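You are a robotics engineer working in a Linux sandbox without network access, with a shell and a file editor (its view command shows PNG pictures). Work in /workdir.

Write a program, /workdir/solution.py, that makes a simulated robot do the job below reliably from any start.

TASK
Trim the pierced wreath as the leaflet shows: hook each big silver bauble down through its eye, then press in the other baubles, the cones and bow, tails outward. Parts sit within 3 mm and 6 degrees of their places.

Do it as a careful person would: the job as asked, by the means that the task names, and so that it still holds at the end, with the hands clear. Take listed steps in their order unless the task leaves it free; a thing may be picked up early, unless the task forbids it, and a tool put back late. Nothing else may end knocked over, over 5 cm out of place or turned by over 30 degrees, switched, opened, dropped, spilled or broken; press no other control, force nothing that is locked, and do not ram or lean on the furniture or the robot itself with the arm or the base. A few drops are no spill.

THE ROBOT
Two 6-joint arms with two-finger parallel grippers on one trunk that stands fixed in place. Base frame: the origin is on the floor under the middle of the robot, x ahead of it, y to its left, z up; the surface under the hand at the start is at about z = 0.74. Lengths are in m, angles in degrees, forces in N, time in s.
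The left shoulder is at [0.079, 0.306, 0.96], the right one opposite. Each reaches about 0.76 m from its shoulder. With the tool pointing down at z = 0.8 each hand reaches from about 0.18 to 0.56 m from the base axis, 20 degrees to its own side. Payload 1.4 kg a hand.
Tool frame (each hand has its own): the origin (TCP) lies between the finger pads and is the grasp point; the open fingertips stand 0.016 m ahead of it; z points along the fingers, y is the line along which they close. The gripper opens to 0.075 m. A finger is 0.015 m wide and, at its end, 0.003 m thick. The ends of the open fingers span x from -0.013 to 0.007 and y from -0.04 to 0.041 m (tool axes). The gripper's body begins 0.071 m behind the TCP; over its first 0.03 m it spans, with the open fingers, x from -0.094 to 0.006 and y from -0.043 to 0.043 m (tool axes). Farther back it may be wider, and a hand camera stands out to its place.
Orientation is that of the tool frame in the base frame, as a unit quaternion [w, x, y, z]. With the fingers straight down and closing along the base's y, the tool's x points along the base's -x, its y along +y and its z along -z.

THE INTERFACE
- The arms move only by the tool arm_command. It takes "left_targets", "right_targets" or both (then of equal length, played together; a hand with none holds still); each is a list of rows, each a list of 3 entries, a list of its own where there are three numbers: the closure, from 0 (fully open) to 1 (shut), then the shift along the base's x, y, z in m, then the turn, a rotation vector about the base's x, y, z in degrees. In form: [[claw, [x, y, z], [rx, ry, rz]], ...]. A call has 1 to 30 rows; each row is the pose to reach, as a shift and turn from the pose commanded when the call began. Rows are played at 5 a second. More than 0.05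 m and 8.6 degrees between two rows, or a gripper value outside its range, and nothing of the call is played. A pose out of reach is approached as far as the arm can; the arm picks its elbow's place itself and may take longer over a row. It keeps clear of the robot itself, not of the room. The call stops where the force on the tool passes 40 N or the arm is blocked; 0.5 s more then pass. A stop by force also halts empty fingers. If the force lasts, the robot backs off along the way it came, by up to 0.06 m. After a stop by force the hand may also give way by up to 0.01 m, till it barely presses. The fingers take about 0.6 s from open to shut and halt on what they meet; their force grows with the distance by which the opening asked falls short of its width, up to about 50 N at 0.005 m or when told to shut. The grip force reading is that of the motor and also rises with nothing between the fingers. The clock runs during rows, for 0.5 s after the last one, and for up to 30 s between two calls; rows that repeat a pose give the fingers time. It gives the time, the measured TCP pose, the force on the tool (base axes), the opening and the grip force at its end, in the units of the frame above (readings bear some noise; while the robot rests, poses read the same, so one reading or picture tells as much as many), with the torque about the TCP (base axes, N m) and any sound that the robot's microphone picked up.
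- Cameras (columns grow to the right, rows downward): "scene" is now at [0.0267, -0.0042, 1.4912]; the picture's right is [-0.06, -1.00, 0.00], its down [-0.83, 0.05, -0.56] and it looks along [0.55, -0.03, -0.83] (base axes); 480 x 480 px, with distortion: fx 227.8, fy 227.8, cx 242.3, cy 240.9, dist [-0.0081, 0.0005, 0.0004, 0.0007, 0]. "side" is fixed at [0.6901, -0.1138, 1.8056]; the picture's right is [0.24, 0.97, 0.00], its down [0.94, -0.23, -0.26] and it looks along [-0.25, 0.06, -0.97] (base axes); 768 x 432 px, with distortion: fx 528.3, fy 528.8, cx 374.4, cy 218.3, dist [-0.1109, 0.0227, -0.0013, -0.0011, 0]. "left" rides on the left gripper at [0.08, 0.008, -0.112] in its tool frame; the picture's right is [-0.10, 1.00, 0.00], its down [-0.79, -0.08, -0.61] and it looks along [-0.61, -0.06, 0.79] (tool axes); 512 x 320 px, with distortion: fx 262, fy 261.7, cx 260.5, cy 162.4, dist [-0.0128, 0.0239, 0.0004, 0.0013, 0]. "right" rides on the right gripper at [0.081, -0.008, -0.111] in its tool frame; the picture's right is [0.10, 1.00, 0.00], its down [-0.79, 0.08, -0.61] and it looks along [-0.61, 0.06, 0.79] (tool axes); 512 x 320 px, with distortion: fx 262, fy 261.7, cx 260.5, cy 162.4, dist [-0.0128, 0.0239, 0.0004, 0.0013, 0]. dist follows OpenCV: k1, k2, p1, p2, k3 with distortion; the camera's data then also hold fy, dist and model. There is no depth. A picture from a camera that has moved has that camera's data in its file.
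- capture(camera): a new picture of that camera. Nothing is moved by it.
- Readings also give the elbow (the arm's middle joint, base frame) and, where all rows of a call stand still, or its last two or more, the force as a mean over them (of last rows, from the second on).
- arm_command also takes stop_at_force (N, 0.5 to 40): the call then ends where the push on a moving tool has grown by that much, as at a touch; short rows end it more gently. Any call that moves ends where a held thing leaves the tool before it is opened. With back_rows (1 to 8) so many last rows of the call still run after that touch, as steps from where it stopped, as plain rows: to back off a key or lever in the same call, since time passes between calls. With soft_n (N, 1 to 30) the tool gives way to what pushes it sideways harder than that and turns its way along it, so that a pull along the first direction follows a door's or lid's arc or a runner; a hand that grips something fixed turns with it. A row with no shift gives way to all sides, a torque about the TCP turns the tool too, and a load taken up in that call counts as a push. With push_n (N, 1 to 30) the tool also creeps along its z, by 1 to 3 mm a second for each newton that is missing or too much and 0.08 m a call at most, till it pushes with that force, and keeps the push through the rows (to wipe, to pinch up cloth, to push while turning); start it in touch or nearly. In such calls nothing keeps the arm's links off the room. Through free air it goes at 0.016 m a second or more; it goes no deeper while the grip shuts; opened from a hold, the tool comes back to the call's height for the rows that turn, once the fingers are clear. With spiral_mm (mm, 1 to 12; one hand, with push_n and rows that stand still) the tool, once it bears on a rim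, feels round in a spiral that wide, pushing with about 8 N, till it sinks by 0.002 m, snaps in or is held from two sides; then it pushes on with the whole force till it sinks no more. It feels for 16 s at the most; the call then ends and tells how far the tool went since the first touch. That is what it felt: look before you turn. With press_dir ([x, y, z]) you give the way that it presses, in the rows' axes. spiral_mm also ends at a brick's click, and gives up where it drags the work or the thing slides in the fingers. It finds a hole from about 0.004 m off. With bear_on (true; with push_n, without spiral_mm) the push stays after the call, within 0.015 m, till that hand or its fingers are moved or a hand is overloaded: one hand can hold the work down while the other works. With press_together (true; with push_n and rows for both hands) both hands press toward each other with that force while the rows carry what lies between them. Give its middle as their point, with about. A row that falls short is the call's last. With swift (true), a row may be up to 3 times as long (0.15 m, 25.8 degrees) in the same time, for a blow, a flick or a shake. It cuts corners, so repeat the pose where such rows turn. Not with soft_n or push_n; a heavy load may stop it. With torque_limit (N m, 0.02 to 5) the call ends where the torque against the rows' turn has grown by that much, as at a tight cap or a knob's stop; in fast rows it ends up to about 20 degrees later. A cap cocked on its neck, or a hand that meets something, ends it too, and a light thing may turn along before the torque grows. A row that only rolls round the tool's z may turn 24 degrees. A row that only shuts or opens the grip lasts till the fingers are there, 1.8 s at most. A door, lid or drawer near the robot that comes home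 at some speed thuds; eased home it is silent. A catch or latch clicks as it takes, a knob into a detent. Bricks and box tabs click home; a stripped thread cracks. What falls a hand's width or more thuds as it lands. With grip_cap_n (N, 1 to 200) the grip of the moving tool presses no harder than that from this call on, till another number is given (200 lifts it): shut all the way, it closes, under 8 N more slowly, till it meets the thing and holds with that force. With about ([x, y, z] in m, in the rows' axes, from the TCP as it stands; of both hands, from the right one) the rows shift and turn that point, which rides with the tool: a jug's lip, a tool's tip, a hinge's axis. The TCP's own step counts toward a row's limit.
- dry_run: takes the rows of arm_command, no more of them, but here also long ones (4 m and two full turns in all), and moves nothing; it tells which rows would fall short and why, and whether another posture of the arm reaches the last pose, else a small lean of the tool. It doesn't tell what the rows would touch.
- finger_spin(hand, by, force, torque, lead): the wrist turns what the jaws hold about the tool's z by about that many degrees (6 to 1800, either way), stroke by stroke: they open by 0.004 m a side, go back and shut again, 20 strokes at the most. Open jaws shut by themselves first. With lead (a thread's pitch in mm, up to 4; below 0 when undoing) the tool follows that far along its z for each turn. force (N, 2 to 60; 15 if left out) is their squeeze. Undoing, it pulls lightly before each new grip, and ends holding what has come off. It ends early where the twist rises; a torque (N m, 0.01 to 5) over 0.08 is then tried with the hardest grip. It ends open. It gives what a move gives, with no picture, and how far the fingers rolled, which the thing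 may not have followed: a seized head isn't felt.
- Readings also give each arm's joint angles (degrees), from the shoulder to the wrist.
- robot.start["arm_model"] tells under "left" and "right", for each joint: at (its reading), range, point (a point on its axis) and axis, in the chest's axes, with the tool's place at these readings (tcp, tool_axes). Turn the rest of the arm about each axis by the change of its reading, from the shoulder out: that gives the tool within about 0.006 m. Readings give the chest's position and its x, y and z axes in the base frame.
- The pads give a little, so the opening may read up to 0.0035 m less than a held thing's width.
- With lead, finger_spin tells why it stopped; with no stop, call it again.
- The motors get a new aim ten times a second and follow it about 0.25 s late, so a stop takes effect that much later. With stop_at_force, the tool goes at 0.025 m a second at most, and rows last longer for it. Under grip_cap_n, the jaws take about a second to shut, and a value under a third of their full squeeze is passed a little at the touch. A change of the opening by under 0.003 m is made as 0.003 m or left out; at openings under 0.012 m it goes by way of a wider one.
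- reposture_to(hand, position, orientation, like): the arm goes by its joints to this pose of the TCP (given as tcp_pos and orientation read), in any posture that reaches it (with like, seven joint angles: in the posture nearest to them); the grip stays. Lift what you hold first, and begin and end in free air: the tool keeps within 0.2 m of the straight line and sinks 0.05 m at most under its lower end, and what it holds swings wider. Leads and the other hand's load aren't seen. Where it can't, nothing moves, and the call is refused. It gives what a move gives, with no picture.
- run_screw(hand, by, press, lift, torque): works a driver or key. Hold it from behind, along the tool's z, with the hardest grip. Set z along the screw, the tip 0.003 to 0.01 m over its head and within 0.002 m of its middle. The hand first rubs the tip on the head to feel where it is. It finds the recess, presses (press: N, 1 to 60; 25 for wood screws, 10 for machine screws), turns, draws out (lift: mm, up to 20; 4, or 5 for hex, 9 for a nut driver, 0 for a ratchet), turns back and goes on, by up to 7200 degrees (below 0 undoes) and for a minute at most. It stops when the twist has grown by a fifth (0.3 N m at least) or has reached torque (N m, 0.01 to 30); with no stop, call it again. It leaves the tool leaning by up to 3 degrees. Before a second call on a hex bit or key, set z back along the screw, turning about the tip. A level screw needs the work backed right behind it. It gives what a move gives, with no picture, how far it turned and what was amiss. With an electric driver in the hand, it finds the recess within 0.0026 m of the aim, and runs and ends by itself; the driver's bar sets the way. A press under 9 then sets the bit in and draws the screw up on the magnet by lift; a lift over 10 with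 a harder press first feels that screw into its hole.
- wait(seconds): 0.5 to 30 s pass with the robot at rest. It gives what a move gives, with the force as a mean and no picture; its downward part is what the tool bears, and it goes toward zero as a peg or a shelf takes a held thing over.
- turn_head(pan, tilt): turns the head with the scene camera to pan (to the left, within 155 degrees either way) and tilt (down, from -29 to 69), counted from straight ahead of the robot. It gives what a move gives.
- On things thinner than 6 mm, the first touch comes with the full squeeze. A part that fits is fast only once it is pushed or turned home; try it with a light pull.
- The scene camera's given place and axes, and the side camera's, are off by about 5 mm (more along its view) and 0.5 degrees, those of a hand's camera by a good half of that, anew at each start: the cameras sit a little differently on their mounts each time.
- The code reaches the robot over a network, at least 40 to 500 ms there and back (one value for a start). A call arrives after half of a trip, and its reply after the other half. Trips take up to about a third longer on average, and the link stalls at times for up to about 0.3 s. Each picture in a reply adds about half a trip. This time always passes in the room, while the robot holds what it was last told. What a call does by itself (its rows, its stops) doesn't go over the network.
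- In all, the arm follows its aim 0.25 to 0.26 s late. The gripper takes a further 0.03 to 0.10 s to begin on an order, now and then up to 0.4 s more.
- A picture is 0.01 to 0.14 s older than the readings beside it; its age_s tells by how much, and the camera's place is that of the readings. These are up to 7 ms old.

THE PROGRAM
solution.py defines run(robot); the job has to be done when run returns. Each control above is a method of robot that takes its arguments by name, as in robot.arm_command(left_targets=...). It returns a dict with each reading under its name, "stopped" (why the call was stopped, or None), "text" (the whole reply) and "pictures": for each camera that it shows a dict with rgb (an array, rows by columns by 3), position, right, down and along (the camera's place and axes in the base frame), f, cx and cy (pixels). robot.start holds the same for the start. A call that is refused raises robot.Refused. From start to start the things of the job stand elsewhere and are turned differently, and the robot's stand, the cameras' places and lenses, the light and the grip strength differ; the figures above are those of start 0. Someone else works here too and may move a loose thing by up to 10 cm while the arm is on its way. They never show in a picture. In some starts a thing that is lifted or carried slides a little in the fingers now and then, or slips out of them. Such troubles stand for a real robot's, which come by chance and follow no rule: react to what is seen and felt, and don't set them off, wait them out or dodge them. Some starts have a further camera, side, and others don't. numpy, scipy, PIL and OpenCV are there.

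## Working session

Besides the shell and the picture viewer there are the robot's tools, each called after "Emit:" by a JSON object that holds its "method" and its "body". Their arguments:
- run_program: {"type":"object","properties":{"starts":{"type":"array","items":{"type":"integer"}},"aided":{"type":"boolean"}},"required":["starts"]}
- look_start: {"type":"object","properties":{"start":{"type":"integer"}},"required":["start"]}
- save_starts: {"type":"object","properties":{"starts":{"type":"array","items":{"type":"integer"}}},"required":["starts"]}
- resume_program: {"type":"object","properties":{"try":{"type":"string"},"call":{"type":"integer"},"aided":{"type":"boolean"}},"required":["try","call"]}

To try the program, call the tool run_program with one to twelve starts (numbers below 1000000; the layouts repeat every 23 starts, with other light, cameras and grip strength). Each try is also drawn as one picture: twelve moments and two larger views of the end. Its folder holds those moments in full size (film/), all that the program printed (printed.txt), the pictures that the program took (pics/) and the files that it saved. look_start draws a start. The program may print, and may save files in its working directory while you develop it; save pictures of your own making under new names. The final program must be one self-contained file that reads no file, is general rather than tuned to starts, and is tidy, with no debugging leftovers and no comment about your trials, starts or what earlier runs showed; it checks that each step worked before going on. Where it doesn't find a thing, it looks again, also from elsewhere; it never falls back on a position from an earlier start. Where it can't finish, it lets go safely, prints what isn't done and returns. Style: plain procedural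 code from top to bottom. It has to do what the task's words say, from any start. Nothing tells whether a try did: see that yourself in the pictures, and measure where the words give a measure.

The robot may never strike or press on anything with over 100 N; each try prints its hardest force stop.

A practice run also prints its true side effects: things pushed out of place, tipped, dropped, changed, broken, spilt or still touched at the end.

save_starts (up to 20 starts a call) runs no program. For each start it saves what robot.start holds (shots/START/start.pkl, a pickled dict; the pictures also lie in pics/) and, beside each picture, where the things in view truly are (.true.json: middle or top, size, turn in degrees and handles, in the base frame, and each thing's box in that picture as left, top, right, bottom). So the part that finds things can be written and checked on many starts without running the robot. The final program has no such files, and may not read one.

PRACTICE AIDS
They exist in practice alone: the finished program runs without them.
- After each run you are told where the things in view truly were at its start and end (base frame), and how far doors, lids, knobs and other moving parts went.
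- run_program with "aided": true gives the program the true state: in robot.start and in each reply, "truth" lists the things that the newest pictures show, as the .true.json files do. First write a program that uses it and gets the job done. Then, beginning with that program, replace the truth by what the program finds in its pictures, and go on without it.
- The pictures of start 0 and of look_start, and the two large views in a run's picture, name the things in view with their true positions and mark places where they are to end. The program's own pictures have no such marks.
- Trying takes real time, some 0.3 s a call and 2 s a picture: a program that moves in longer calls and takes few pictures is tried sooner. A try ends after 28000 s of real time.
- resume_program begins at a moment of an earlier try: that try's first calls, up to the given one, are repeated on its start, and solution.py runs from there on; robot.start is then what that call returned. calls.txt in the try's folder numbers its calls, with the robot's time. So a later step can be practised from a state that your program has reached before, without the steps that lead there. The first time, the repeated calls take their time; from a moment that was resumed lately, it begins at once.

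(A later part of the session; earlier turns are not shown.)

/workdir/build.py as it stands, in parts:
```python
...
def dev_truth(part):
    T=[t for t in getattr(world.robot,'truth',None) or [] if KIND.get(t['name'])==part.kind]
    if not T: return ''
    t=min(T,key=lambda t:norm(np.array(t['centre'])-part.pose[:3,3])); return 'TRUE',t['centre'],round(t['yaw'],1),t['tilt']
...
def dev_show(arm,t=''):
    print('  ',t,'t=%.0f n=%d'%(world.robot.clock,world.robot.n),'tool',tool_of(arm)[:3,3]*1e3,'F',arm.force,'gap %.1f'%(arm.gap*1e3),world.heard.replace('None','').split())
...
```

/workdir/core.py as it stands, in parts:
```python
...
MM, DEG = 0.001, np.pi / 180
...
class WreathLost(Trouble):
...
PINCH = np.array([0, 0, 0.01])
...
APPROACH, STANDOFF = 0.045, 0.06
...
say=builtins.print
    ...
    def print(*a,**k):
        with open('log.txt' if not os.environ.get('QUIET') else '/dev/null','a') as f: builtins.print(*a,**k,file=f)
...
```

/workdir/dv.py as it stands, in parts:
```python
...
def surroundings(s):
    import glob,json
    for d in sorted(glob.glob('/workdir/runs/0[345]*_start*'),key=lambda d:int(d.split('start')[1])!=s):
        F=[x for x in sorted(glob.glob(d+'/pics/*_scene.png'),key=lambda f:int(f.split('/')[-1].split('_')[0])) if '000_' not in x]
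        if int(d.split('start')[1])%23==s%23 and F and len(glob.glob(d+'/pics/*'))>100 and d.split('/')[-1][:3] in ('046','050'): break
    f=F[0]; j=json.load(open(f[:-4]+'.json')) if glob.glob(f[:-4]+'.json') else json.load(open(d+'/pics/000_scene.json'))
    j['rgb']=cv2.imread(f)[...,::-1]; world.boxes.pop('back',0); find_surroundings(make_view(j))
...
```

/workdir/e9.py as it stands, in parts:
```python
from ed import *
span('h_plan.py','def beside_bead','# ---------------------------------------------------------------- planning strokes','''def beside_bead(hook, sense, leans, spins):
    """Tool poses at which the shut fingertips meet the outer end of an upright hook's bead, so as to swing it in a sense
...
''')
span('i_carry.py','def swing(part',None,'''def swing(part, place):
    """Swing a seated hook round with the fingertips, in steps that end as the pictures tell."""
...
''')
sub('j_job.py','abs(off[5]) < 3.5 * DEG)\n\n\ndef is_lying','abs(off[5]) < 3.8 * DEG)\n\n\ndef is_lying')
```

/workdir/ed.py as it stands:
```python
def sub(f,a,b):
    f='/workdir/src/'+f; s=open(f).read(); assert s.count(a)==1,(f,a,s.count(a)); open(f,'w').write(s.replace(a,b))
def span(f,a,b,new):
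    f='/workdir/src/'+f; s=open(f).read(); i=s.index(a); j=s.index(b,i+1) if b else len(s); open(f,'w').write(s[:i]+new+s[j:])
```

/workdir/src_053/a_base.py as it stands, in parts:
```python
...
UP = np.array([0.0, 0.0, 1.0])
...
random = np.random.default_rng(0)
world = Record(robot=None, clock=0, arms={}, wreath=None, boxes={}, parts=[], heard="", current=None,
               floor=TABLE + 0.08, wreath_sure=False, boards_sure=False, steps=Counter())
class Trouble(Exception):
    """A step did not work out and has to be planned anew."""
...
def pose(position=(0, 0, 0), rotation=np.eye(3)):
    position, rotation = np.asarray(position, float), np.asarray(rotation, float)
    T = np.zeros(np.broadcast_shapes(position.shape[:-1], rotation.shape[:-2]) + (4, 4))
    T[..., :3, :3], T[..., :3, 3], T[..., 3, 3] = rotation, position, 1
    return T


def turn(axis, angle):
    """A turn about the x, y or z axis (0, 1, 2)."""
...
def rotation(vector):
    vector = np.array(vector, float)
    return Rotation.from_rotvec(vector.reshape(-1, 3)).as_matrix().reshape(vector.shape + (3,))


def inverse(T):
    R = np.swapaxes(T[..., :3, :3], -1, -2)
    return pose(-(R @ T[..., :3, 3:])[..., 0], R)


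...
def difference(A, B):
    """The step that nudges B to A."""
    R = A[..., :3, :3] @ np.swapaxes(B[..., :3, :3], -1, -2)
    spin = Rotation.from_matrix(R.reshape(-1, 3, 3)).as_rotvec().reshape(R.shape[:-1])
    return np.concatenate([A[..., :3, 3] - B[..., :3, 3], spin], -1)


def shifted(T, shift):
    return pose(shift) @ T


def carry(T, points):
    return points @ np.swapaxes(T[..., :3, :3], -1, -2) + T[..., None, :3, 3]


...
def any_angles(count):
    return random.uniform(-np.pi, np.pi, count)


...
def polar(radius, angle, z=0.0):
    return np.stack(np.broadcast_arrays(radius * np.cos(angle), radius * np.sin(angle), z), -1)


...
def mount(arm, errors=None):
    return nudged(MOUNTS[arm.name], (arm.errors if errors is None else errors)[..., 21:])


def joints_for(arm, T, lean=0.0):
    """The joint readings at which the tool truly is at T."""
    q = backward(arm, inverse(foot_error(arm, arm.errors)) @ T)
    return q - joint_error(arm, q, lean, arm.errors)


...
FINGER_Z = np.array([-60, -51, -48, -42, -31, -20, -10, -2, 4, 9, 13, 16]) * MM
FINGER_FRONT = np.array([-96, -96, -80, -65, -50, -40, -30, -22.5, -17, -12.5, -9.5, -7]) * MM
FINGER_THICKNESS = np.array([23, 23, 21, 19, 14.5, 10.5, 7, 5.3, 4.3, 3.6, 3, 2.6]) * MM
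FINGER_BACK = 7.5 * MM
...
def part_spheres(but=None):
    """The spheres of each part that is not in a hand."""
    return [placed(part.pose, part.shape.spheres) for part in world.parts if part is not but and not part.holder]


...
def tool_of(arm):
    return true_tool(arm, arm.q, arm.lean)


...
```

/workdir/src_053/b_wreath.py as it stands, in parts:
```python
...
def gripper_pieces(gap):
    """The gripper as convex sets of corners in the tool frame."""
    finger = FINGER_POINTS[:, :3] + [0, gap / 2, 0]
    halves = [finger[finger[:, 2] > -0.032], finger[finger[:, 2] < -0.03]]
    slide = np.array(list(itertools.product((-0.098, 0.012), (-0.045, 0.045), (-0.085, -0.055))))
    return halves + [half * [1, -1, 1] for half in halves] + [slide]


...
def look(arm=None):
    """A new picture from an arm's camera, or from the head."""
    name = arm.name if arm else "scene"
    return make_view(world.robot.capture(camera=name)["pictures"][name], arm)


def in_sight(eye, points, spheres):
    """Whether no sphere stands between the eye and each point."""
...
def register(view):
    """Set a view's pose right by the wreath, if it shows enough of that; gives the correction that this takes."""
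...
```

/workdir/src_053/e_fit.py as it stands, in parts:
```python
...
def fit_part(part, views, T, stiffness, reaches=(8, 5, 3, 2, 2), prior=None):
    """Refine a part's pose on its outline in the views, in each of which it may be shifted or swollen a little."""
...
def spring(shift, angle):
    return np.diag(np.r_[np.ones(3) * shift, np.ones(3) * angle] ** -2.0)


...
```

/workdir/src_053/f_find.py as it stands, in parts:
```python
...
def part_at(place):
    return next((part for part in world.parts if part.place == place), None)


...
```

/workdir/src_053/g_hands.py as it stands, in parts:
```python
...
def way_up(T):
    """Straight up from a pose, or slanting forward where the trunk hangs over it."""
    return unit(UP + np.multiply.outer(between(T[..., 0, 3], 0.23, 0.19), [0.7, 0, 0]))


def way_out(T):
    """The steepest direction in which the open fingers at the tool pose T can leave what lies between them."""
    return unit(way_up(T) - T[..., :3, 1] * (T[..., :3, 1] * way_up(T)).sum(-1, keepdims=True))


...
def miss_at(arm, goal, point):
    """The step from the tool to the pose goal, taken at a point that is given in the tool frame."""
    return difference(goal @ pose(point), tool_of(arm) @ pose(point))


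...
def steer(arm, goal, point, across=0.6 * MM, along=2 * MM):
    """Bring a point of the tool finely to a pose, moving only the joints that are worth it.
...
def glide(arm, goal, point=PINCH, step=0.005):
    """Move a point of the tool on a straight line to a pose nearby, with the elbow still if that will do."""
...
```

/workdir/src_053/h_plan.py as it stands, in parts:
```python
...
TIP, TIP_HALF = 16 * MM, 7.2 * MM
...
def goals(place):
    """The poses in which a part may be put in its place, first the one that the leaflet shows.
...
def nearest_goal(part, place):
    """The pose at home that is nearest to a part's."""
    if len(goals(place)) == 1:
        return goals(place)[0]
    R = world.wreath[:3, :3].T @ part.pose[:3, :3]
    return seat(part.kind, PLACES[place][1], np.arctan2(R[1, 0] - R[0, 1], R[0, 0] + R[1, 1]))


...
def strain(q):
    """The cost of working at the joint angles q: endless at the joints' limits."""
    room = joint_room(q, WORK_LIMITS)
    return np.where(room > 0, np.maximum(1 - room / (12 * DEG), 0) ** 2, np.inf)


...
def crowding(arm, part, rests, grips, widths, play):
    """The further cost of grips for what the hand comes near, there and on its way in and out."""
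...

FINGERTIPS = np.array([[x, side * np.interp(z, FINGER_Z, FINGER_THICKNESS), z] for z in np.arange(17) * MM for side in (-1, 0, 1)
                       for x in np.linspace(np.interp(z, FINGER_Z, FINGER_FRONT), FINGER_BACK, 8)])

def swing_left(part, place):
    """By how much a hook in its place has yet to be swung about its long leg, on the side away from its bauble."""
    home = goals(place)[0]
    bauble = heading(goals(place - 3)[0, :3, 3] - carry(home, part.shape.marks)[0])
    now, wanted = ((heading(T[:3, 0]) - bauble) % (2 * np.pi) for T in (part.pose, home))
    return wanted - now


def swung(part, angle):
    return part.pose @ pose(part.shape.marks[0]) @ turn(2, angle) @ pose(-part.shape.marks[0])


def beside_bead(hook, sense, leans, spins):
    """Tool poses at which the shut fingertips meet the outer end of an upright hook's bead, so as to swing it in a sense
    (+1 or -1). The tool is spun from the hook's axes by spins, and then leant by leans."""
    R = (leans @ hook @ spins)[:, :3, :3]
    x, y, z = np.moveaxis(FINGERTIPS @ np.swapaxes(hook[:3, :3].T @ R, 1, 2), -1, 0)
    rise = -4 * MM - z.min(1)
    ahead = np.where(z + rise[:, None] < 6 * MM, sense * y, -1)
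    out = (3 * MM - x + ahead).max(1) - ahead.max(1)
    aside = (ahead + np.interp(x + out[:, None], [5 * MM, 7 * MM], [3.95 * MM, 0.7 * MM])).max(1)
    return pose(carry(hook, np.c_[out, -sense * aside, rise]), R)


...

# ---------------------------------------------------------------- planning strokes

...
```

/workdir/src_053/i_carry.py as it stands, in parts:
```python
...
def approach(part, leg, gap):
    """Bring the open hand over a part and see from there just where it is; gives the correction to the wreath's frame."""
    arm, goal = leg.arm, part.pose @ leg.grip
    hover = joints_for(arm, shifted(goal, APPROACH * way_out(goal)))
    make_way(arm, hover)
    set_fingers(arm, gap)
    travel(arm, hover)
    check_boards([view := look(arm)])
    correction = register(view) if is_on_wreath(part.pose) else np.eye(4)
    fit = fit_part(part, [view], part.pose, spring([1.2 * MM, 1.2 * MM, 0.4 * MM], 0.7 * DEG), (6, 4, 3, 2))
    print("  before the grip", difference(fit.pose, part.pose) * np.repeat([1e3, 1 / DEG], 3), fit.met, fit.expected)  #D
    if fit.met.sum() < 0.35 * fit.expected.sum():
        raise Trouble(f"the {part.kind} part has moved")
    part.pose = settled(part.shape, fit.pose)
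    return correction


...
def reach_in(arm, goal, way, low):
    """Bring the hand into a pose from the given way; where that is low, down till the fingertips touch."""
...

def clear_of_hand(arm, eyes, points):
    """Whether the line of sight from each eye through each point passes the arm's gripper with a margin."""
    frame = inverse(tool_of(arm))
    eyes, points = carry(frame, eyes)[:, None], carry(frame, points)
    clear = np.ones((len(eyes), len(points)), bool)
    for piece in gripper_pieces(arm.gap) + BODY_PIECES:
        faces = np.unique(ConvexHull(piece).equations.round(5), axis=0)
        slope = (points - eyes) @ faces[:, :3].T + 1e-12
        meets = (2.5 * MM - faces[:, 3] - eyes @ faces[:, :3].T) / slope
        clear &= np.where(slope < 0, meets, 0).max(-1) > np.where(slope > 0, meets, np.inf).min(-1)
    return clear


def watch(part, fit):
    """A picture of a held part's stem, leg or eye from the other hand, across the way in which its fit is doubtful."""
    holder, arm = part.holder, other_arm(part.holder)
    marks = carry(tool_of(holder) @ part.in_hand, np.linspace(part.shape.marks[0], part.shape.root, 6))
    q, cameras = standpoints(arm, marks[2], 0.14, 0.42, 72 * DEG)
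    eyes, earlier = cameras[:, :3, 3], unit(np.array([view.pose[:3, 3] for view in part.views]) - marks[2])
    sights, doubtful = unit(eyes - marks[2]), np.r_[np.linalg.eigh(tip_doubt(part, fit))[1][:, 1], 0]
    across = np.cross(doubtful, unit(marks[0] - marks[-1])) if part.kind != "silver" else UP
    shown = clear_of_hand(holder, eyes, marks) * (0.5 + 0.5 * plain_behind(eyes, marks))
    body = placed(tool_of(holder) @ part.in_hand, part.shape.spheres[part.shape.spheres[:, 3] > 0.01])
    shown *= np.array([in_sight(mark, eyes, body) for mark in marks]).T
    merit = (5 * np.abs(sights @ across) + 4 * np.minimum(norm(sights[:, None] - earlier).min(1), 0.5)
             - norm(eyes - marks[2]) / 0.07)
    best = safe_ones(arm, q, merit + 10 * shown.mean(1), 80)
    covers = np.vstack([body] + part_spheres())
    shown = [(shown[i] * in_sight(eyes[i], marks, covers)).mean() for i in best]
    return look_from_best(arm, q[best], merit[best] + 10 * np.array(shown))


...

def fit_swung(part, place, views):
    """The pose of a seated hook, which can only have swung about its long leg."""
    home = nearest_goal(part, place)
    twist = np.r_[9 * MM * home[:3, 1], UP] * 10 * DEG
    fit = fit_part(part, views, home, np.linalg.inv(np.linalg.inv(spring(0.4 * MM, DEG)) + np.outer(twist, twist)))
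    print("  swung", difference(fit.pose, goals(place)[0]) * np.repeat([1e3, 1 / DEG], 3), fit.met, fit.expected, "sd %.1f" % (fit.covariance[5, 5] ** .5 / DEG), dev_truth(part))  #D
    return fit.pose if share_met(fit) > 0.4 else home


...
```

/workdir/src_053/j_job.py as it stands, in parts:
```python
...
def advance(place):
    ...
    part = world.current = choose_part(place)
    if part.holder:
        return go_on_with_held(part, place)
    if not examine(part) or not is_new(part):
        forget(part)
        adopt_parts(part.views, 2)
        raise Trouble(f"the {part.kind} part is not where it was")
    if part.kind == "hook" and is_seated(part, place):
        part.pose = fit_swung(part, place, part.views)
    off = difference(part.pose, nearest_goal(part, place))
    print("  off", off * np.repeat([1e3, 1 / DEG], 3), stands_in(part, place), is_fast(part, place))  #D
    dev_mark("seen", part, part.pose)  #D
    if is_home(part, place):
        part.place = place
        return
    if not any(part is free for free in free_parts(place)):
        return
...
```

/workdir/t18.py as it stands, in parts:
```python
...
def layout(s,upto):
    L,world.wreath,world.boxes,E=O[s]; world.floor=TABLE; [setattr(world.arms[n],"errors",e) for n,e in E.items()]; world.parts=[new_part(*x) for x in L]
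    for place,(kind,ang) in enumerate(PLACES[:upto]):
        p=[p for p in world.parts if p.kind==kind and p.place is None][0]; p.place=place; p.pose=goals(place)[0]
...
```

```bash
cd /workdir; python3 lg.py 053_start58 555 592 m | cut -c1-200 | head -50; python3 lg.py 053_start52 606 645 m | cut -c1-200 | head -40; ls runs/053_start58 | head -5; ls runs/053_start58/pics | wc -l; cat pics.py
```

```text
S 5 n 562 t 1397
 examine hook [526.3 71.9 784.8] z [-0.01 0.01 1] [81 8 16] [102 9 17] proof 31 T528,69,769/-47/0
 swung [-5.8 3.2 0 -0.3 0 43.5] [77 8 14] [101 9 17] sd 1.1 T528,69,769/-47/0
 off [-0.1 -0.3 0 -0.3 -0.1 0] True True
 swing by -44 [(0.4,17),(0.3,33),(2.0,21),(1.9,30),(2.8,9),(3.0,28)]
 before the grip [0.3 -0.3 -0 -0 -0 -0] [20 2 0] [31 5 0]
 at grip [0.2 -0.2 0.6 0.1 -0.3 -0.1] n=576 gap 0 [snap]
 swung [-5.4 3.8 -0 -0.1 -0.1 42.6] [13 1 0] [27 1 0] sd 2.8 T528,69,769/-48/1
 late -2 [2.3 -0.3 1 0.2 -0.3 -0.2] n=579 gap 0 [snap]
 swung [-1.5 1.6 -0 0 0 13.9] [0 0 0] [20 0 0] sd 7.3 T528,68,769/-50/0
 late -2 [-0.6 -1.4 -1.4 -0.6 0.3 -0.3] n=581 gap 0 [snap]
 swung [-0.2 0.3 0 0 0 2.8] [0 0 0] [11 0 0] sd 9.2 T528,68,769/-51/0
 late -2 [-0.4 -1.3 -0.1 -0.1 0 -0.1] n=583 gap 0 [snap]
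 swung [-0.1 0.2 0 -0 -0 1.3] [0 0 0] [10 0 0] sd 8.3 T528,68,770/-50/1
 late -2 [-0.1 -0.6 -0.9 -0.2 0.2 -0.3] n=589 gap 0 [snap]
S 5 n 592 t 1470
 examine hook [525.9 70.4 784.4] z [0.04 -0 1] [69 11 8] [94 14 9] proof 18 T528,68,769/-49/0
 swung [-4.5 3.2 -0.2 0.1 -0.3 35.1] [27 9 0] [92 14 9] sd 2.5 T528,68,769/-49/0
 off [0 0 0 0 0 0] True True
 swing by -41 [(0.5,17),(0.3,31),(2.0,18),(1.9,26),(2.8,5),(3.0,25)]
 before the grip [-0.4 -0.4 -0.1 0 0.1 0] [22 0 0] [23 0 0]
 at grip [-0.4 -0.2 0 0 -0.1 0.1] n=604 gap 0 [snap]
 swung [-3.1 2.7 0 0 -0 26.3] [0 0 0] [0 0 0] sd 10 T528,68,769/-49/0
 late -2 [2.2 -0.1 -0.9 0.1 0.1 -0.3] n=607 gap 0 [snap]
 swung [-1.2 1.3 0 0 -0 11.3] [0 0 0] [0 0 0] sd 10 T528,68,769/-51/0
 late -2 [-0.2 -0.6 -1.1 -0.5 -0.1 -0.1] n=609 gap 0 [snap]
 swung [-0.3 0.3 0 0 -0 2.8] [0 0 0] [0 0 0] sd 10 T528,68,769/-51/0
 late -2 [0.4 -0.6 0.2 -0 0.2 -0.3] n=611 gap 0 [snap]
 swung [-0.1 0.1 0 0 -0 0.7] [0 0 0] [0 0 0] sd 10 T528,68,770/-52/1
 late -2 [-0.1 -0.3 -0.8 -0.4 0.5 -0] n=614 gap 0 [snap]
S 3 n 607 t 1199
the wreath is not where it was
 wreath again [0.9 0.9] [498.2 80] [498.7 81.8]
S 3 n 613 t 1213
 examine hook [488.4 -31.8 784.6] z [-0 0.02 1] [49 7 1] [99 14 9] proof -6 T489,-33,770/-136/0
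 examine hook [488.2 -31.7 784.7] z [0 0.02 1] [92 12 10] [143 20 18] proof 4 T489,-33,770/-136/0
 examine hook [487.9 -31.6 785.1] z [0.01 0.01 1] [120 16 20] [181 22 27] proof 17 T489,-33,770/-136/0
 swung [1.8 -6.6 0.2 -0.2 0.1 -45.8] [118 16 19] [181 22 27] sd 0.8 T489,-33,770/-136/0
 off [0.3 0.2 0.2 -0.2 0.2 -0] True True
 swing by 46 [(0.1,21),(0.0,12),(1.7,21),(1.6,8),(2.9,20),(2.8,4)]
 before the grip [0.7 -0 0 -0.3 0.1 0.1] [24 7 0] [31 7 0]
 at grip [0.9 0.5 0.4 0.1 -0.5 -0] n=629 gap 0 [snap]
 swung [1.8 -6.5 -0 -0.1 0 -43.4] [17 1 0] [27 1 0] sd 2.4 T489,-33,770/-136/0
 late -0.4 [-1.8 0.3 -0.1 -0 0.5 -0.1] n=631 gap 0 [snap]
   ~hook 490,-33,769/-136/2>489,-32,770/-134/0 n632
   ~eyed 454,-20,788/71/114>452,-21,788/71/115 n635
 swung [2 -4.8 0 -0.2 -0 -32.7] [11 0 0] [21 0 0] sd 4.2 T488,-31,770/-131/1
 late -0.1 [-1 -0.7 -0.8 -0.1 0.2 0] n=636 gap 0 [snap]
   ~hook 489,-32,770/-134/0>488,-31,769/-126/0 n639
 swung [0.5 -0.8 0 -0 -0 -5.7] [2 0 0] [19 0 0] sd 6.1 T488,-30,769/-123/1
 late -0.9 [-2.1 -0.4 -2 0.5 -0.5 -0.3] n=648 gap 0 [snap]
 swung [0.7 -1.1 0 -0 0 -7.7] [3 0 0] [19 0 0] sd 6.3 T488,-30,769/-121/1
 late -1.1 [-2 -1.1 -1.7 -0 -1.1 -0.4] n=660 gap 0 [snap]
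   ~hook 488,-31,769/-126/0>487,-30,770/-123/0 n662
calls.txt
ck_1009.pkl
ck_1052.pkl
ck_1081.pkl
ck_1124.pkl
764
# pics.py RUN call call ... : montage of the pictures taken at (or next after) these calls
import sys,glob,cv2,os,numpy as np
d='/workdir/runs/'+sys.argv[1]; L=open(d+'/calls.txt').read().splitlines()
caps=[int(l.split()[0]) for l in L if l.split()[-1]=='capture']
fs=sorted(glob.glob(d+'/pics/*.png'),key=lambda f:int(os.path.basename(f).split('_')[0]))
fs=[f for f in fs if not os.path.basename(f).startswith('000_')]
caps=caps[len(caps)-len(fs):] if len(caps)>=len(fs) else caps; fs=fs[len(fs)-len(caps):]
lo,hi=int(sys.argv[2]),int(sys.argv[3]); ims=[]
for c,f in zip(caps,fs):
    if lo<=c<=hi:
        im=cv2.imread(f); im=cv2.resize(im,(512,320)) if im.shape[:2]!=(320,512) else im
        im=(255*(im/255)**.8).astype(np.uint8); cv2.putText(im,'%d %s'%(c,os.path.basename(f)),(3,14),0,.5,(0,255,255),1,cv2.LINE_AA); ims.append(im)
while len(ims)%3: ims.append(ims[0]*0)
cv2.imwrite('/workdir/v/b.png',np.vstack([np.hstack(ims[i:i+3]) for i in range(0,len(ims),3)]))
```

```bash
cd /workdir; cat > zoom.py <<'EOF'
# zoom.py RUN lo hi [x0 y0 w h scale]: crops of hand pictures
import sys,glob,cv2,os,numpy as np
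def get(run,lo,hi):
    d='/workdir/runs/'+run; L=open(d+'/calls.txt').read().splitlines()
    caps=[int(l.split()[0]) for l in L if l.split()[-1]=='capture']
    fs=sorted(glob.glob(d+'/pics/*.png'),key=lambda f:int(os.path.basename(f).split('_')[0]))
    fs=[f for f in fs if not os.path.basename(f).startswith('000_')]
    caps=caps[len(caps)-len(fs):] if len(caps)>=len(fs) else caps; fs=fs[len(fs)-len(caps):]
    return [(c,f) for c,f in zip(caps,fs) if lo<=c<=hi]
ims=[]
for spec in sys.argv[1:]:
    run,lo,hi=spec.split(':')
    for c,f in get(run,int(lo),int(hi)):
        im=cv2.imread(f)
        if im.shape[:2]!=(320,512): continue
        im=cv2.resize(im[110:240,195:325],None,fx=2.4,fy=2.4,interpolation=cv2.INTER_CUBIC)
        im=(255*(im/255)**.8).astype(np.uint8); cv2.putText(im,'%s %d'%(run[-2:],c),(3,14),0,.5,(0,255,255),1,cv2.LINE_AA); ims.append(im)
while len(ims)%5: ims.append(ims[0]*0)
cv2.imwrite('/workdir/v/b.png',np.vstack([np.hstack(ims[i:i+5]) for i in range(0,len(ims),5)]))
EOF
python3 zoom.py 053_start58:572:591 053_start52:625:661 053_start50:676:697
```

```text
(no output)
```

View /workdir/v/b.png

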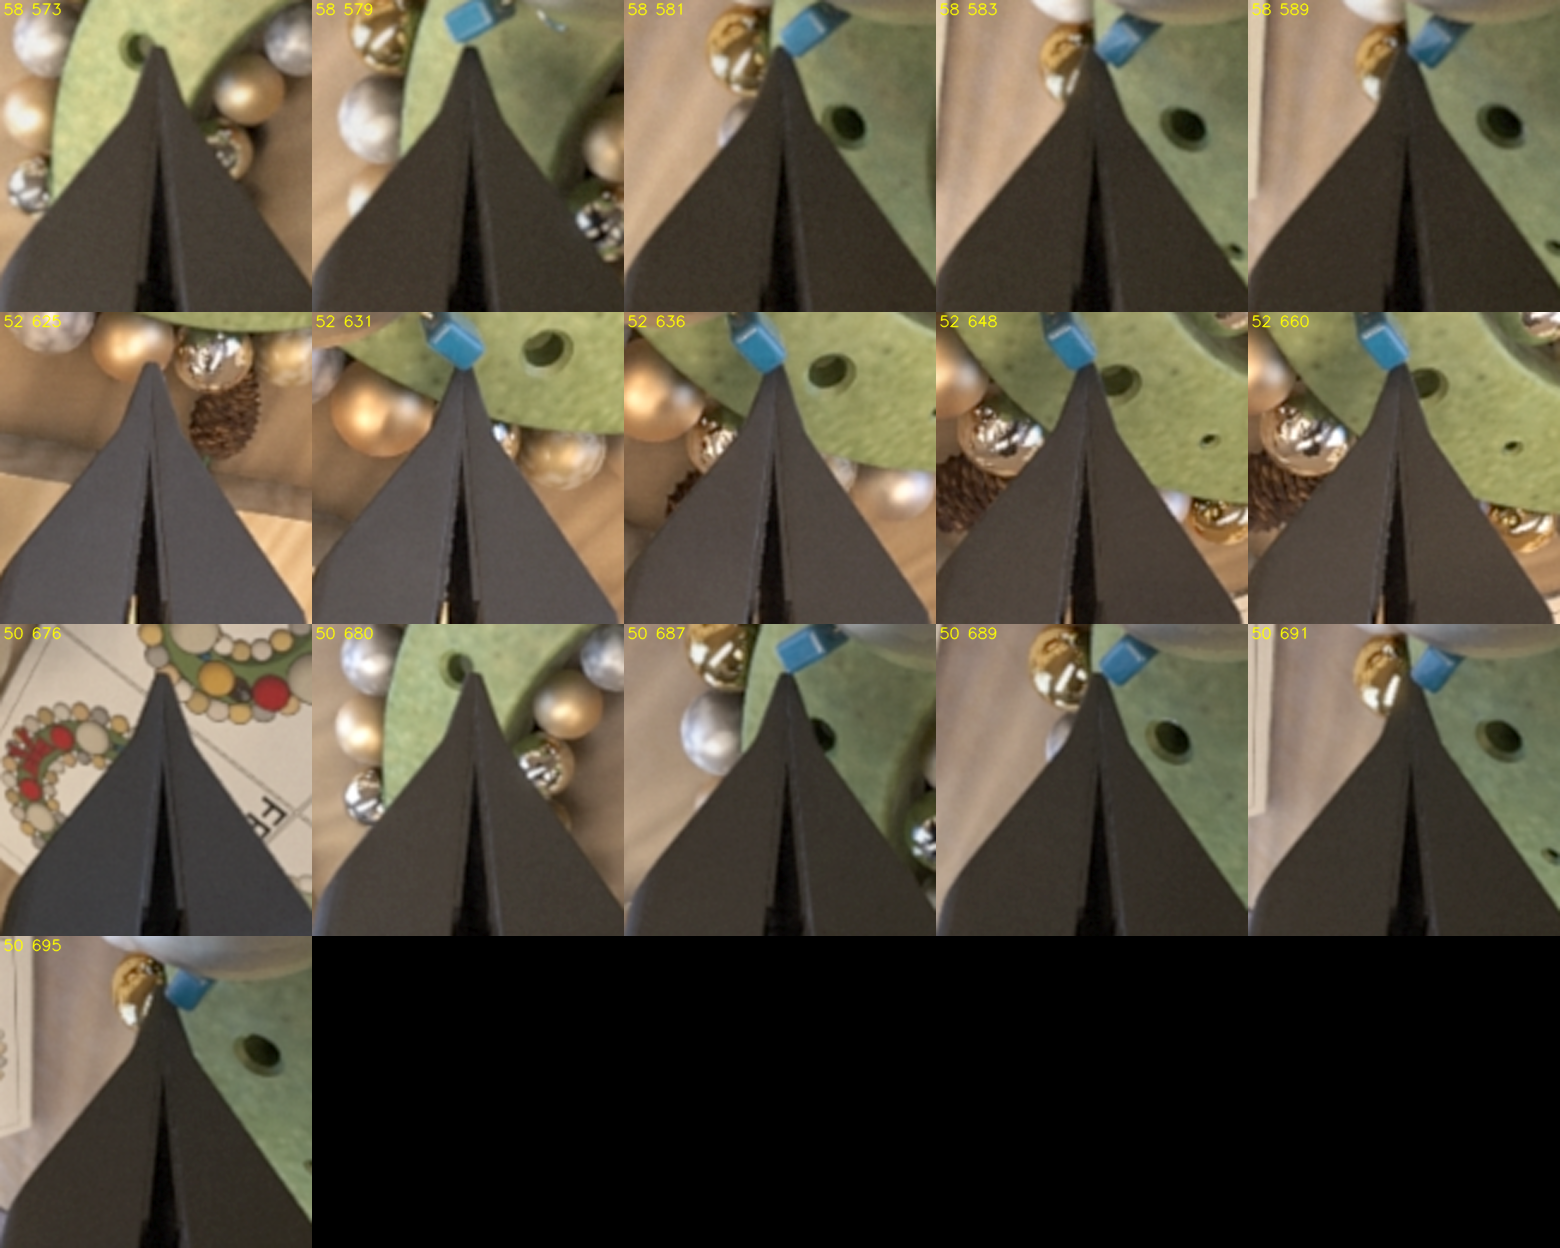

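```bash
cd /workdir; cat > t90.py <<'EOF'
from dv import *
np.set_printoptions(precision=1,suppress=True,linewidth=200)
tips=np.array([[x,y,16] for x in (-7,7.5) for y in (-2.6,2.6)])*MM
for sense in (1,):
  for lean,dirn in ((0,0),(30,0),(30,90),(30,180),(30,270)):
    for k in range(4):
      for al in (10,35):
        leans=pose(np.zeros(3),rotation(polar(np.array([lean*DEG]),np.array([dirn*DEG]))))
        spins=turn(2,np.array([(sense*al+90*k)*DEG]))@turn(1,np.pi)
        T=beside_bead(np.eye(4),sense,leans,spins)[0]
        say(lean,dirn,k,al,' '.join('(%.0f %.0f %.0f)'%tuple(p) for p in carry(T,tips)*1e3))
EOF
python3 t90.py
```

```text
0 0 0 10 (15 -9 -4) (14 -3 -4) (1 -11 -4) (-0 -6 -4)
0 0 0 35 (6 -11 -4) (3 -6 -4) (-6 -19 -4) (-9 -15 -4)
0 0 1 10 (9 -10 -4) (4 -11 -4) (12 -24 -4) (7 -25 -4)
0 0 1 35 (8 -11 -4) (4 -14 -4) (16 -23 -4) (12 -26 -4)
0 0 2 10 (6 -5 -4) (7 -10 -4) (21 -2 -4) (22 -7 -4)
0 0 2 35 (-3 -11 -4) (0 -15 -4) (9 -2 -4) (12 -7 -4)
0 0 3 10 (6 -18 -4) (11 -17 -4) (3 -4 -4) (8 -3 -4)
0 0 3 35 (8 -20 -4) (12 -17 -4) (-0 -8 -4) (4 -5 -4)
30 0 0 10 (16 -7 -3) (15 -2 -0) (2 -9 -4) (1 -5 -1)
30 0 0 35 (11 -6 0) (8 -2 2) (-1 -13 -4) (-4 -9 -2)
30 0 1 10 (8 -4 4) (3 -4 3) (11 -16 -4) (5 -17 -4)
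30 0 1 35 (6 -4 3) (2 -6 2) (15 -14 -3) (10 -16 -4)
30 0 2 10 (3 -4 -1) (4 -8 -4) (18 -2 -0) (19 -6 -3)
30 0 2 35 (-4 -9 -2) (-1 -13 -4) (8 -2 2) (11 -6 0)
30 0 3 10 (5 -17 -4) (10 -16 -4) (2 -4 3) (7 -4 4)
30 0 3 35 (9 -17 -4) (13 -14 -3) (0 -7 2) (5 -4 3)
30 90 0 10 (9 -11 -4) (8 -5 -4) (-3 -13 3) (-4 -8 4)
30 90 0 35 (-2 -14 -4) (-4 -10 -3) (-12 -22 2) (-14 -18 3)
30 90 1 10 (1 -10 -3) (-3 -11 -0) (3 -25 -4) (-1 -26 -1)
30 90 1 35 (2 -8 0) (-2 -11 2) (9 -20 -4) (6 -22 -2)
30 90 2 10 (-1 -5 4) (0 -10 3) (12 -3 -4) (12 -8 -4)
30 90 2 35 (-6 -12 3) (-4 -17 2) (4 -4 -3) (7 -8 -4)
30 90 3 10 (4 -19 -1) (8 -18 -4) (2 -4 -0) (6 -3 -3)
30 90 3 35 (7 -19 -2) (10 -16 -4) (-1 -7 2) (3 -4 0)
30 180 0 10 (13 -15 -1) (12 -10 -4) (-2 -17 -0) (-2 -13 -3)
30 180 0 35 (-1 -23 -2) (-4 -19 -4) (-13 -30 2) (-16 -26 0)
30 180 1 10 (11 -22 -4) (6 -23 -4) (14 -35 3) (9 -36 4)
30 180 1 35 (11 -23 -4) (6 -25 -3) (19 -33 2) (15 -36 3)
30 180 2 10 (7 -10 -3) (8 -15 -0) (21 -8 -4) (22 -13 -1)
30 180 2 35 (-7 -18 0) (-4 -22 2) (5 -11 -4) (8 -15 -2)
30 180 3 10 (5 -22 4) (10 -21 3) (3 -9 -4) (8 -9 -4)
30 180 3 35 (7 -24 3) (11 -21 2) (-2 -13 -3) (3 -11 -4)
30 270 0 10 (20 -8 4) (20 -3 3) (8 -11 -4) (7 -5 -4)
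30 270 0 35 (14 -7 3) (11 -2 2) (4 -15 -3) (1 -11 -4)
30 270 1 10 (17 -13 -1) (13 -14 -4) (19 -28 -0) (15 -29 -3)
30 270 1 35 (22 -11 -2) (18 -14 -4) (29 -23 2) (25 -26 0)
30 270 2 10 (20 -5 -4) (21 -10 -4) (32 -2 3) (33 -7 4)
30 270 2 35 (7 -9 -4) (10 -14 -3) (17 -1 2) (20 -5 3)
30 270 3 10 (11 -18 -3) (16 -17 -0) (9 -4 -4) (14 -3 -1)
30 270 3 35 (13 -18 0) (16 -15 2) (6 -6 -4) (9 -3 -2)
```

```bash
cd /workdir; head -30 src/a_base.py | grep -n import; cat > e1.py <<'EOF'
from ed import *
span('h_plan.py','FINGERTIPS = np.array','def swing_left','''# Points on a hook's face: the flat of its bead, then its legs. And where along the hook a fingertip is tried.
HOOK_FACE = np.array([[x, 3.95, z] for x in np.linspace(-4.4, 4.4, 9) for z in (-4.4, 0, 4.4)]
                     + [[x, 0.7, z] for x in (-9, 9) for z in (-5, -9)]) * MM
ALONG_HOOK = np.arange(-22, 30, 2) * MM


def passage(starts, ways, corners, margin=0.0):
    """After how many of their ways lines enter the convex hull of some corners; endless for those that miss it."""
    faces = np.unique(ConvexHull(corners).equations.round(5), axis=0)
    slope = ways @ faces[:, :3].T + 1e-12
    meets = (margin - faces[:, 3] - starts @ faces[:, :3].T) / slope
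    enter, leave = np.where(slope < 0, meets, -np.inf).max(-1), np.where(slope > 0, meets, np.inf).min(-1)
    return np.where(enter < leave, enter, np.inf)


def clear_of(pieces, eyes, points):
    """Whether the lines of sight from eyes through points pass some convex pieces with a margin."""
    return np.isinf([passage(eyes, points - eyes, piece, 2.5 * MM) for piece in pieces]).all(0)


def fingertip(gap):
    """The corners of the end of the shut fingers, or of the open finger on the side that the sign of the gap tells."""
    return np.array([[x, gap / 2 + side * np.interp(z, FINGER_Z, FINGER_THICKNESS), z] for z in (TIP, -12 * MM)
                     for x in (np.interp(z, FINGER_Z, FINGER_FRONT), FINGER_BACK)
                     for side in ((0, np.sign(gap)) if gap else (-1, 1))])


''')
span('h_plan.py','def beside_bead','# ---------------------------------------------------------------- planning strokes','''def beside_bead(hook, sense, leans, spins, gap):
    """Tool poses at which a fingertip meets an upright hook so as to swing it in a sense (+1 or -1), and the chance
    that it bears on the hook's outer half in spite of errors. The tool is spun from the hook's axes, and then leant."""
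    R, corners = (leans @ hook @ spins)[:, :3, :3], fingertip(gap)
    axes = hook[:3, :3].T @ R
    ends = corners[:4] @ np.swapaxes(axes, 1, 2)
    origins = -np.c_[ends[..., :2].mean(1), ends[..., 2].min(1) + 8 * MM]
    shifts = np.outer(ALONG_HOOK, [1, 0, 0]) + np.outer([-2.5 * MM, 2.5 * MM], UP)[:, None]
    points = HOOK_FACE * [1, -sense, 1] - shifts[..., None, :] - origins[:, None, None, None]
    runs = passage(points @ axes[:, None, None], -sense * axes[:, None, None, None, 1], corners)
    run, lever = np.minimum(runs.min(-1), 1), HOOK_FACE[runs.argmin(-1), 0]
    bears = (lever >= 0) * (np.abs(np.gradient(run, axis=-1)) < 2 * MM) * (0.9 + 0.1 * lever / (9 * MM))
    chances = gaussian_filter1d(bears.min(1), 1.2, mode="constant")
    k, rows = chances.argmax(1), np.arange(len(R))
    return pose(carry(hook, origins + np.c_[ALONG_HOOK[k], sense * run.mean(1)[rows, k], 0 * k]), R), chances[rows, k]


def bead_shown(part, arm, hook, T, gap):
    """How much of the bead of a hook at a pose an arm's camera sees at the tool poses T."""
    corners = carry(hook, np.array(list(itertools.product((-6, 0, 6), (-4, 4), (-5, 6)))) * MM)
    balls, eye = np.vstack(part_spheres(part)), mount(arm)[:3, 3]
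    shown = np.array([in_sight(corner, carry(T, eye[None])[:, 0], balls[balls[:, 3] > 0.01]) for corner in corners]).T
    return (shown & clear_of(gripper_pieces(gap), eye, carry(inverse(T), corners))).mean(1)


def swing_with(part, arm, gap, angle):
    """The best way for a fingertip of an arm to swing a seated hook by an angle."""
    sense, hooks, count = np.sign(angle), swung(part, np.linspace(0, angle, int(abs(angle) / (25 * DEG)) + 2)), 4000
    leans = pose(np.zeros(3), rotation(polar(random.uniform(0, 65, count) * DEG, any_angles(count))))
    spins = turn(2, any_angles(count)) @ turn(1, np.pi)
    rough = shifted(pose(hooks[:, None, :3, 3]) @ leans @ pose(np.zeros(3), hooks[:, None, :3, :3]) @ spins, -5 * MM * UP)
    costs = strain(joints_for(arm, rough @ pose(-fingertip(gap)[:4].mean(0)))).max(0) + 2 * (1 - leans[:, 2, 2])
    k = np.argsort(costs + random.uniform(0, 2, count))[:min(np.isfinite(costs).sum(), 400)]
    costs, start = np.zeros(count), np.tile(np.eye(4), (count, 1, 1))
    for hook in hooks[::-1]:
        if len(k):
            T, chances = beside_bead(hook, sense, leans[k], spins[k], gap)
            start[k], sure = shifted(T, -6 * MM * sense * hook[:3, 1]), chances > 0.5
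            k, T = k[sure], T[sure]
            further = crowding(arm, part, hook[None][0 * k], inverse(hook) @ T, abs(gap) + 0 * k, 0 * k)
            costs[k] = np.maximum(costs[k], further + 5 * (1 - chances[sure]) + 2.5 * (1 - bead_shown(part, arm, hook, T, abs(gap))))
            k = k[np.isfinite(costs[k])]
    costs = costs[k] + 2 * (1 - leans[k, 2, 2]) + crowding(arm, part, hooks[0 * k], inverse(part.pose) @ start[k], abs(gap) + 0 * k, 0 * k) / 2
    best = k[costs.argmin()] if len(k) else 0
    return Record(arm=arm, grip=inverse(part.pose) @ start[best], lean=leans[[best]], spin=spins[[best]], gap=gap, angle=angle,
                  cost=costs.min(initial=np.inf))


def plan_swing(part, angle):
    """The best way to swing a seated hook by an angle, or by as much of it as there is room for."""
    best = Record(cost=np.inf)
    for share, gap in itertools.product((1, 0.6, 0.3), (0, 0.034, -0.034)):
        for arm in world.arms.values() if best.cost > 1.5 + 4 * (1 - share) else ():
            option = swing_with(part, arm, gap, share * angle)
            option.cost += 4 * (1 - share)
            print("  swing by %.0f" % (option.angle / DEG), arm.name, gap, "cost %.1f lean %.0f" % (option.cost, np.arccos(option.lean[0, 2, 2]) / DEG))  #D
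            best = min(best, option, key=lambda way: way.cost)
    if np.isinf(best.cost):
        raise Trouble("there is no room to swing the hook")
    return best


''')
span('i_carry.py','def clear_of_hand','def watch','')
sub('i_carry.py','''    shown = clear_of_hand(holder, eyes, marks) * (0.5''','''    hand = [carry(tool_of(holder), piece) for piece in gripper_pieces(holder.gap) + BODY_PIECES]
    shown = clear_of(hand, eyes[:, None], marks) * (0.5''')
EOF
python3 e1.py; grep -n "^from\|^import" src/a_base.py
```

```text
8:import itertools
9:from collections import Counter
10:from functools import cache, partial
11:from types import SimpleNamespace as Record
13:import cv2
14:import numpy as np
15:from scipy.spatial import ConvexHull
16:from scipy.spatial.transform import Rotation
8:import itertools
9:from collections import Counter
10:from functools import cache, partial
11:from types import SimpleNamespace as Record
13:import cv2
14:import numpy as np
15:from scipy.spatial import ConvexHull
16:from scipy.spatial.transform import Rotation
```

```bash
cd /workdir; cat > e2.py <<'EOF'
from ed import *
sub('a_base.py','from scipy.spatial import ConvexHull','from scipy.ndimage import gaussian_filter1d\nfrom scipy.spatial import ConvexHull')
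span('i_carry.py','def fit_swung',None,'''def fit_swung(part, place, views, angles):
    """Find a seated hook, which can only have swung about its long leg, near one of some angles; tells whether it shows."""
    part.pose, fits = nearest_goal(part, place), []
    for T in swung(part, np.array(angles)):
        twist = np.r_[9 * MM * T[:3, 1], UP] * 10 * DEG
        fits.append(fit_part(part, views, T, np.linalg.inv(np.linalg.inv(spring(0.4 * MM, DEG)) + np.outer(twist, twist))))
    fit = max(fits, key=partial(merit_of, part.shape))
    print("  swung", difference(fit.pose, goals(place)[0]) * np.repeat([1e3, 1 / DEG], 3), fit.met, fit.expected, "sd %.1f" % (fit.covariance[5, 5] ** .5 / DEG), dev_truth(part))  #D
    shows = fit.met.sum() > max(7, 0.45 * fit.expected.sum())
    part.pose = fit.pose if shows else part.pose
    return shows


def swing(part, place):
    """Swing a seated hook round with a fingertip, in steps that end as the pictures tell."""
    part.pose = nearest_goal(part, place)
    stroke = plan_swing(part, angle := swing_left(part, place))
    arm, sense, frame = stroke.arm, np.sign(angle), inverse(approach(part, stroke, abs(stroke.gap)))
    part.pose = nearest_goal(part, place)
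    goal, late = frame @ part.pose @ stroke.grip, 0

    def meeting():
        tools, chances = beside_bead(part.pose, sense, stroke.lean, stroke.spin, stroke.gap)
        if chances[0] < 0.2:
            raise Trouble("the fingertip has lost the hook")
        return frame @ tools[0]

    try:
        reach_in(arm, goal, way_out(goal) if stroke.gap else way_up(goal), False)
        for _ in range(20):
            left = sense * (swing_left(part, place) - angle + stroke.angle)
            if left < 2.5 * DEG or late > 4 * MM or abs(miss_at(arm, goal, PINCH)[2]) > 4 * MM:
                break
            part.pose = swung(part, step := sense * min(0.6 * left, 15 * DEG))
            glide(arm, goal := shifted(meeting(), late * sense * part.pose[:3, 1]), PINCH, 0.003)
            steer(arm, goal, PINCH, 0.7 * MM + 1.5 * MM * min(left, 1), 2 * MM)
            register(view := look(arm))
            if fit_swung(part, place, [view], [0, -1.2 * step]):
                late = max(-sense * miss_at(arm, meeting(), PINCH)[:3] @ part.pose[:3, 1], -2 * MM)
            dev_show(arm, "late %.1f %s" % (late * 1e3, miss_at(arm, goal, PINCH) * np.repeat([1e3, 1 / DEG], 3)))  #D
    finally:
        glide(arm, shifted(tool_of(arm), -4 * MM * sense * part.pose[:3, 1]))
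        glide(arm, shifted(tool_of(arm), APPROACH * (way_out(goal) if stroke.gap else way_up(goal))), PINCH, 0.008)
''')
sub('j_job.py','        part.pose = fit_swung(part, place, part.views)','        fit_swung(part, place, part.views, [0])')
sub('i_carry.py','''    if fit.met.sum() < 0.35 * fit.expected.sum():
        raise Trouble(f"the {part.kind} part has moved")''','''    if fit.met.sum() < 0.35 * fit.expected.sum() and not part.snapped:
        raise Trouble(f"the {part.kind} part has moved")''')
EOF
python3 e2.py; python3 build.py; python3 lint.py core; cat > t91.py <<'EOF'
from t18 import *
import sys
C.print=lambda *a: say(*a)
np.set_printoptions(precision=1,suppress=True,linewidth=200)
for spec in sys.argv[1:]:
    s,place,ang=map(int,spec.split(':'))
    layout(s,place+1); surroundings(s)
    p=part_at(place); p.pose=swung(p,ang*DEG); t=time.time()
    say('layout',s,'place',place,p.pose[:2,3]*1e3)
    try:
        S=plan_swing(p,swing_left(p,place))
        for f in (0,1):
            h=swung(p,f*S.angle); T,ch=beside_bead(h,np.sign(S.angle),S.lean,S.spin,S.gap)
            say('  ',S.arm.name,S.gap,'chance %.2f'%ch[0],'shown %.2f'%bead_shown(p,S.arm,h,T,abs(S.gap))[0],' '.join('(%.0f %.0f %.0f)'%tuple(x) for x in carry(inverse(h)@T[0],fingertip(S.gap)[:4])*1e3),'%.1fs'%(time.time()-t))
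    except Trouble as e: say(e)
EOF
python3 t91.py 12:5:45 6:3:-45 3:3:30 7:5:118 11:5:90
```

```text
unused ['run', 'say']
layout 12 place 5 [526.1  73.2]
  swing by -45 left 0 cost 2.3 lean 24
  swing by -45 right 0 cost 2.1 lean 36
  swing by -45 left 0.034 cost 3.0 lean 57
  swing by -45 right 0.034 cost 3.3 lean 37
  swing by -45 left -0.034 cost 2.3 lean 33
  swing by -45 right -0.034 cost 3.9 lean 49
   right 0 chance 0.95 shown 0.42 (10 1 1) (13 5 -0) (-1 6 -7) (2 11 -8) 1.7s
   right 0 chance 0.95 shown 0.42 (12 3 -0) (14 8 1) (2 10 -8) (4 15 -7) 1.7s
layout 6 place 3 [489.2 -29.9]
  swing by 45 left 0 cost 2.3 lean 29
  swing by 45 right 0 cost 1.7 lean 15
  swing by 45 left 0.034 cost 2.9 lean 18
  swing by 45 right 0.034 cost 2.5 lean 20
  swing by 45 left -0.034 cost 2.5 lean 27
  swing by 45 right -0.034 cost 2.1 lean 24
   right 0 chance 0.91 shown 0.58 (4 -18 -8) (9 -17 -8) (-1 -5 -4) (4 -4 -4) 1.8s
   right 0 chance 0.93 shown 0.50 (6 -18 -8) (11 -17 -7) (1 -5 -6) (6 -3 -5) 1.8s
layout 3 place 3 [631.4 -13. ]
  swing by -30 left 0 cost inf lean 46
  swing by -30 right 0 cost inf lean 54
  swing by -30 left 0.034 cost inf lean 18
  swing by -30 right 0.034 cost inf lean 37
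  swing by -30 left -0.034 cost inf lean 50
  swing by -30 right -0.034 cost inf lean 65
  swing by -18 left 0 cost inf lean 50
  swing by -18 right 0 cost inf lean 46
  swing by -18 left 0.034 cost inf lean 12
  swing by -18 right 0.034 cost inf lean 5
  swing by -18 left -0.034 cost inf lean 55
  swing by -18 right -0.034 cost inf lean 39
  swing by -9 left 0 cost inf lean 48
  swing by -9 right 0 cost inf lean 41
  swing by -9 left 0.034 cost inf lean 21
  swing by -9 right 0.034 cost inf lean 9
  swing by -9 left -0.034 cost inf lean 53
  swing by -9 right -0.034 cost inf lean 51
there is no room to swing the hook
layout 7 place 5 [568.  -35.2]
  swing by -118 left 0 cost 5.2 lean 34
  swing by -118 right 0 cost inf lean 56
  swing by -118 left 0.034 cost inf lean 14
  swing by -118 right 0.034 cost inf lean 60
  swing by -118 left -0.034 cost inf lean 30
  swing by -118 right -0.034 cost inf lean 24
  swing by -71 left 0 cost 6.5 lean 34
  swing by -71 right 0 cost 5.8 lean 29
  swing by -71 left 0.034 cost inf lean 44
  swing by -71 right 0.034 cost inf lean 29
  swing by -71 left -0.034 cost 5.2 lean 36
  swing by -71 right -0.034 cost 5.6 lean 35
  swing by -35 left 0 cost 7.1 lean 41
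  swing by -35 right 0 cost 6.6 lean 31
  swing by -35 left 0.034 cost inf lean 45
  swing by -35 right 0.034 cost 7.0 lean 34
  swing by -35 left -0.034 cost 8.6 lean 35
  swing by -35 right -0.034 cost 6.8 lean 33
   left 0 chance 0.52 shown 0.17 (2 11 1) (2 6 -1) (14 16 -7) (14 11 -8) 3.8s
   left 0 chance 0.91 shown 0.00 (6 7 -8) (8 3 -5) (20 11 -8) (22 7 -5) 3.8s
layout 11 place 5 [618.6  34. ]
  swing by -90 left 0 cost 3.9 lean 51
  swing by -90 right 0 cost 2.7 lean 50
  swing by -90 left 0.034 cost inf lean 6
  swing by -90 right 0.034 cost inf lean 26
  swing by -90 left -0.034 cost 2.7 lean 44
  swing by -90 right -0.034 cost inf lean 20
   left -0.034 chance 0.82 shown 0.50 (-1 4 2) (-1 7 2) (9 4 -8) (9 6 -8) 0.8s
   left -0.034 chance 0.93 shown 0.75 (7 0 -6) (7 2 -8) (21 2 -4) (21 4 -6) 0.8s
```

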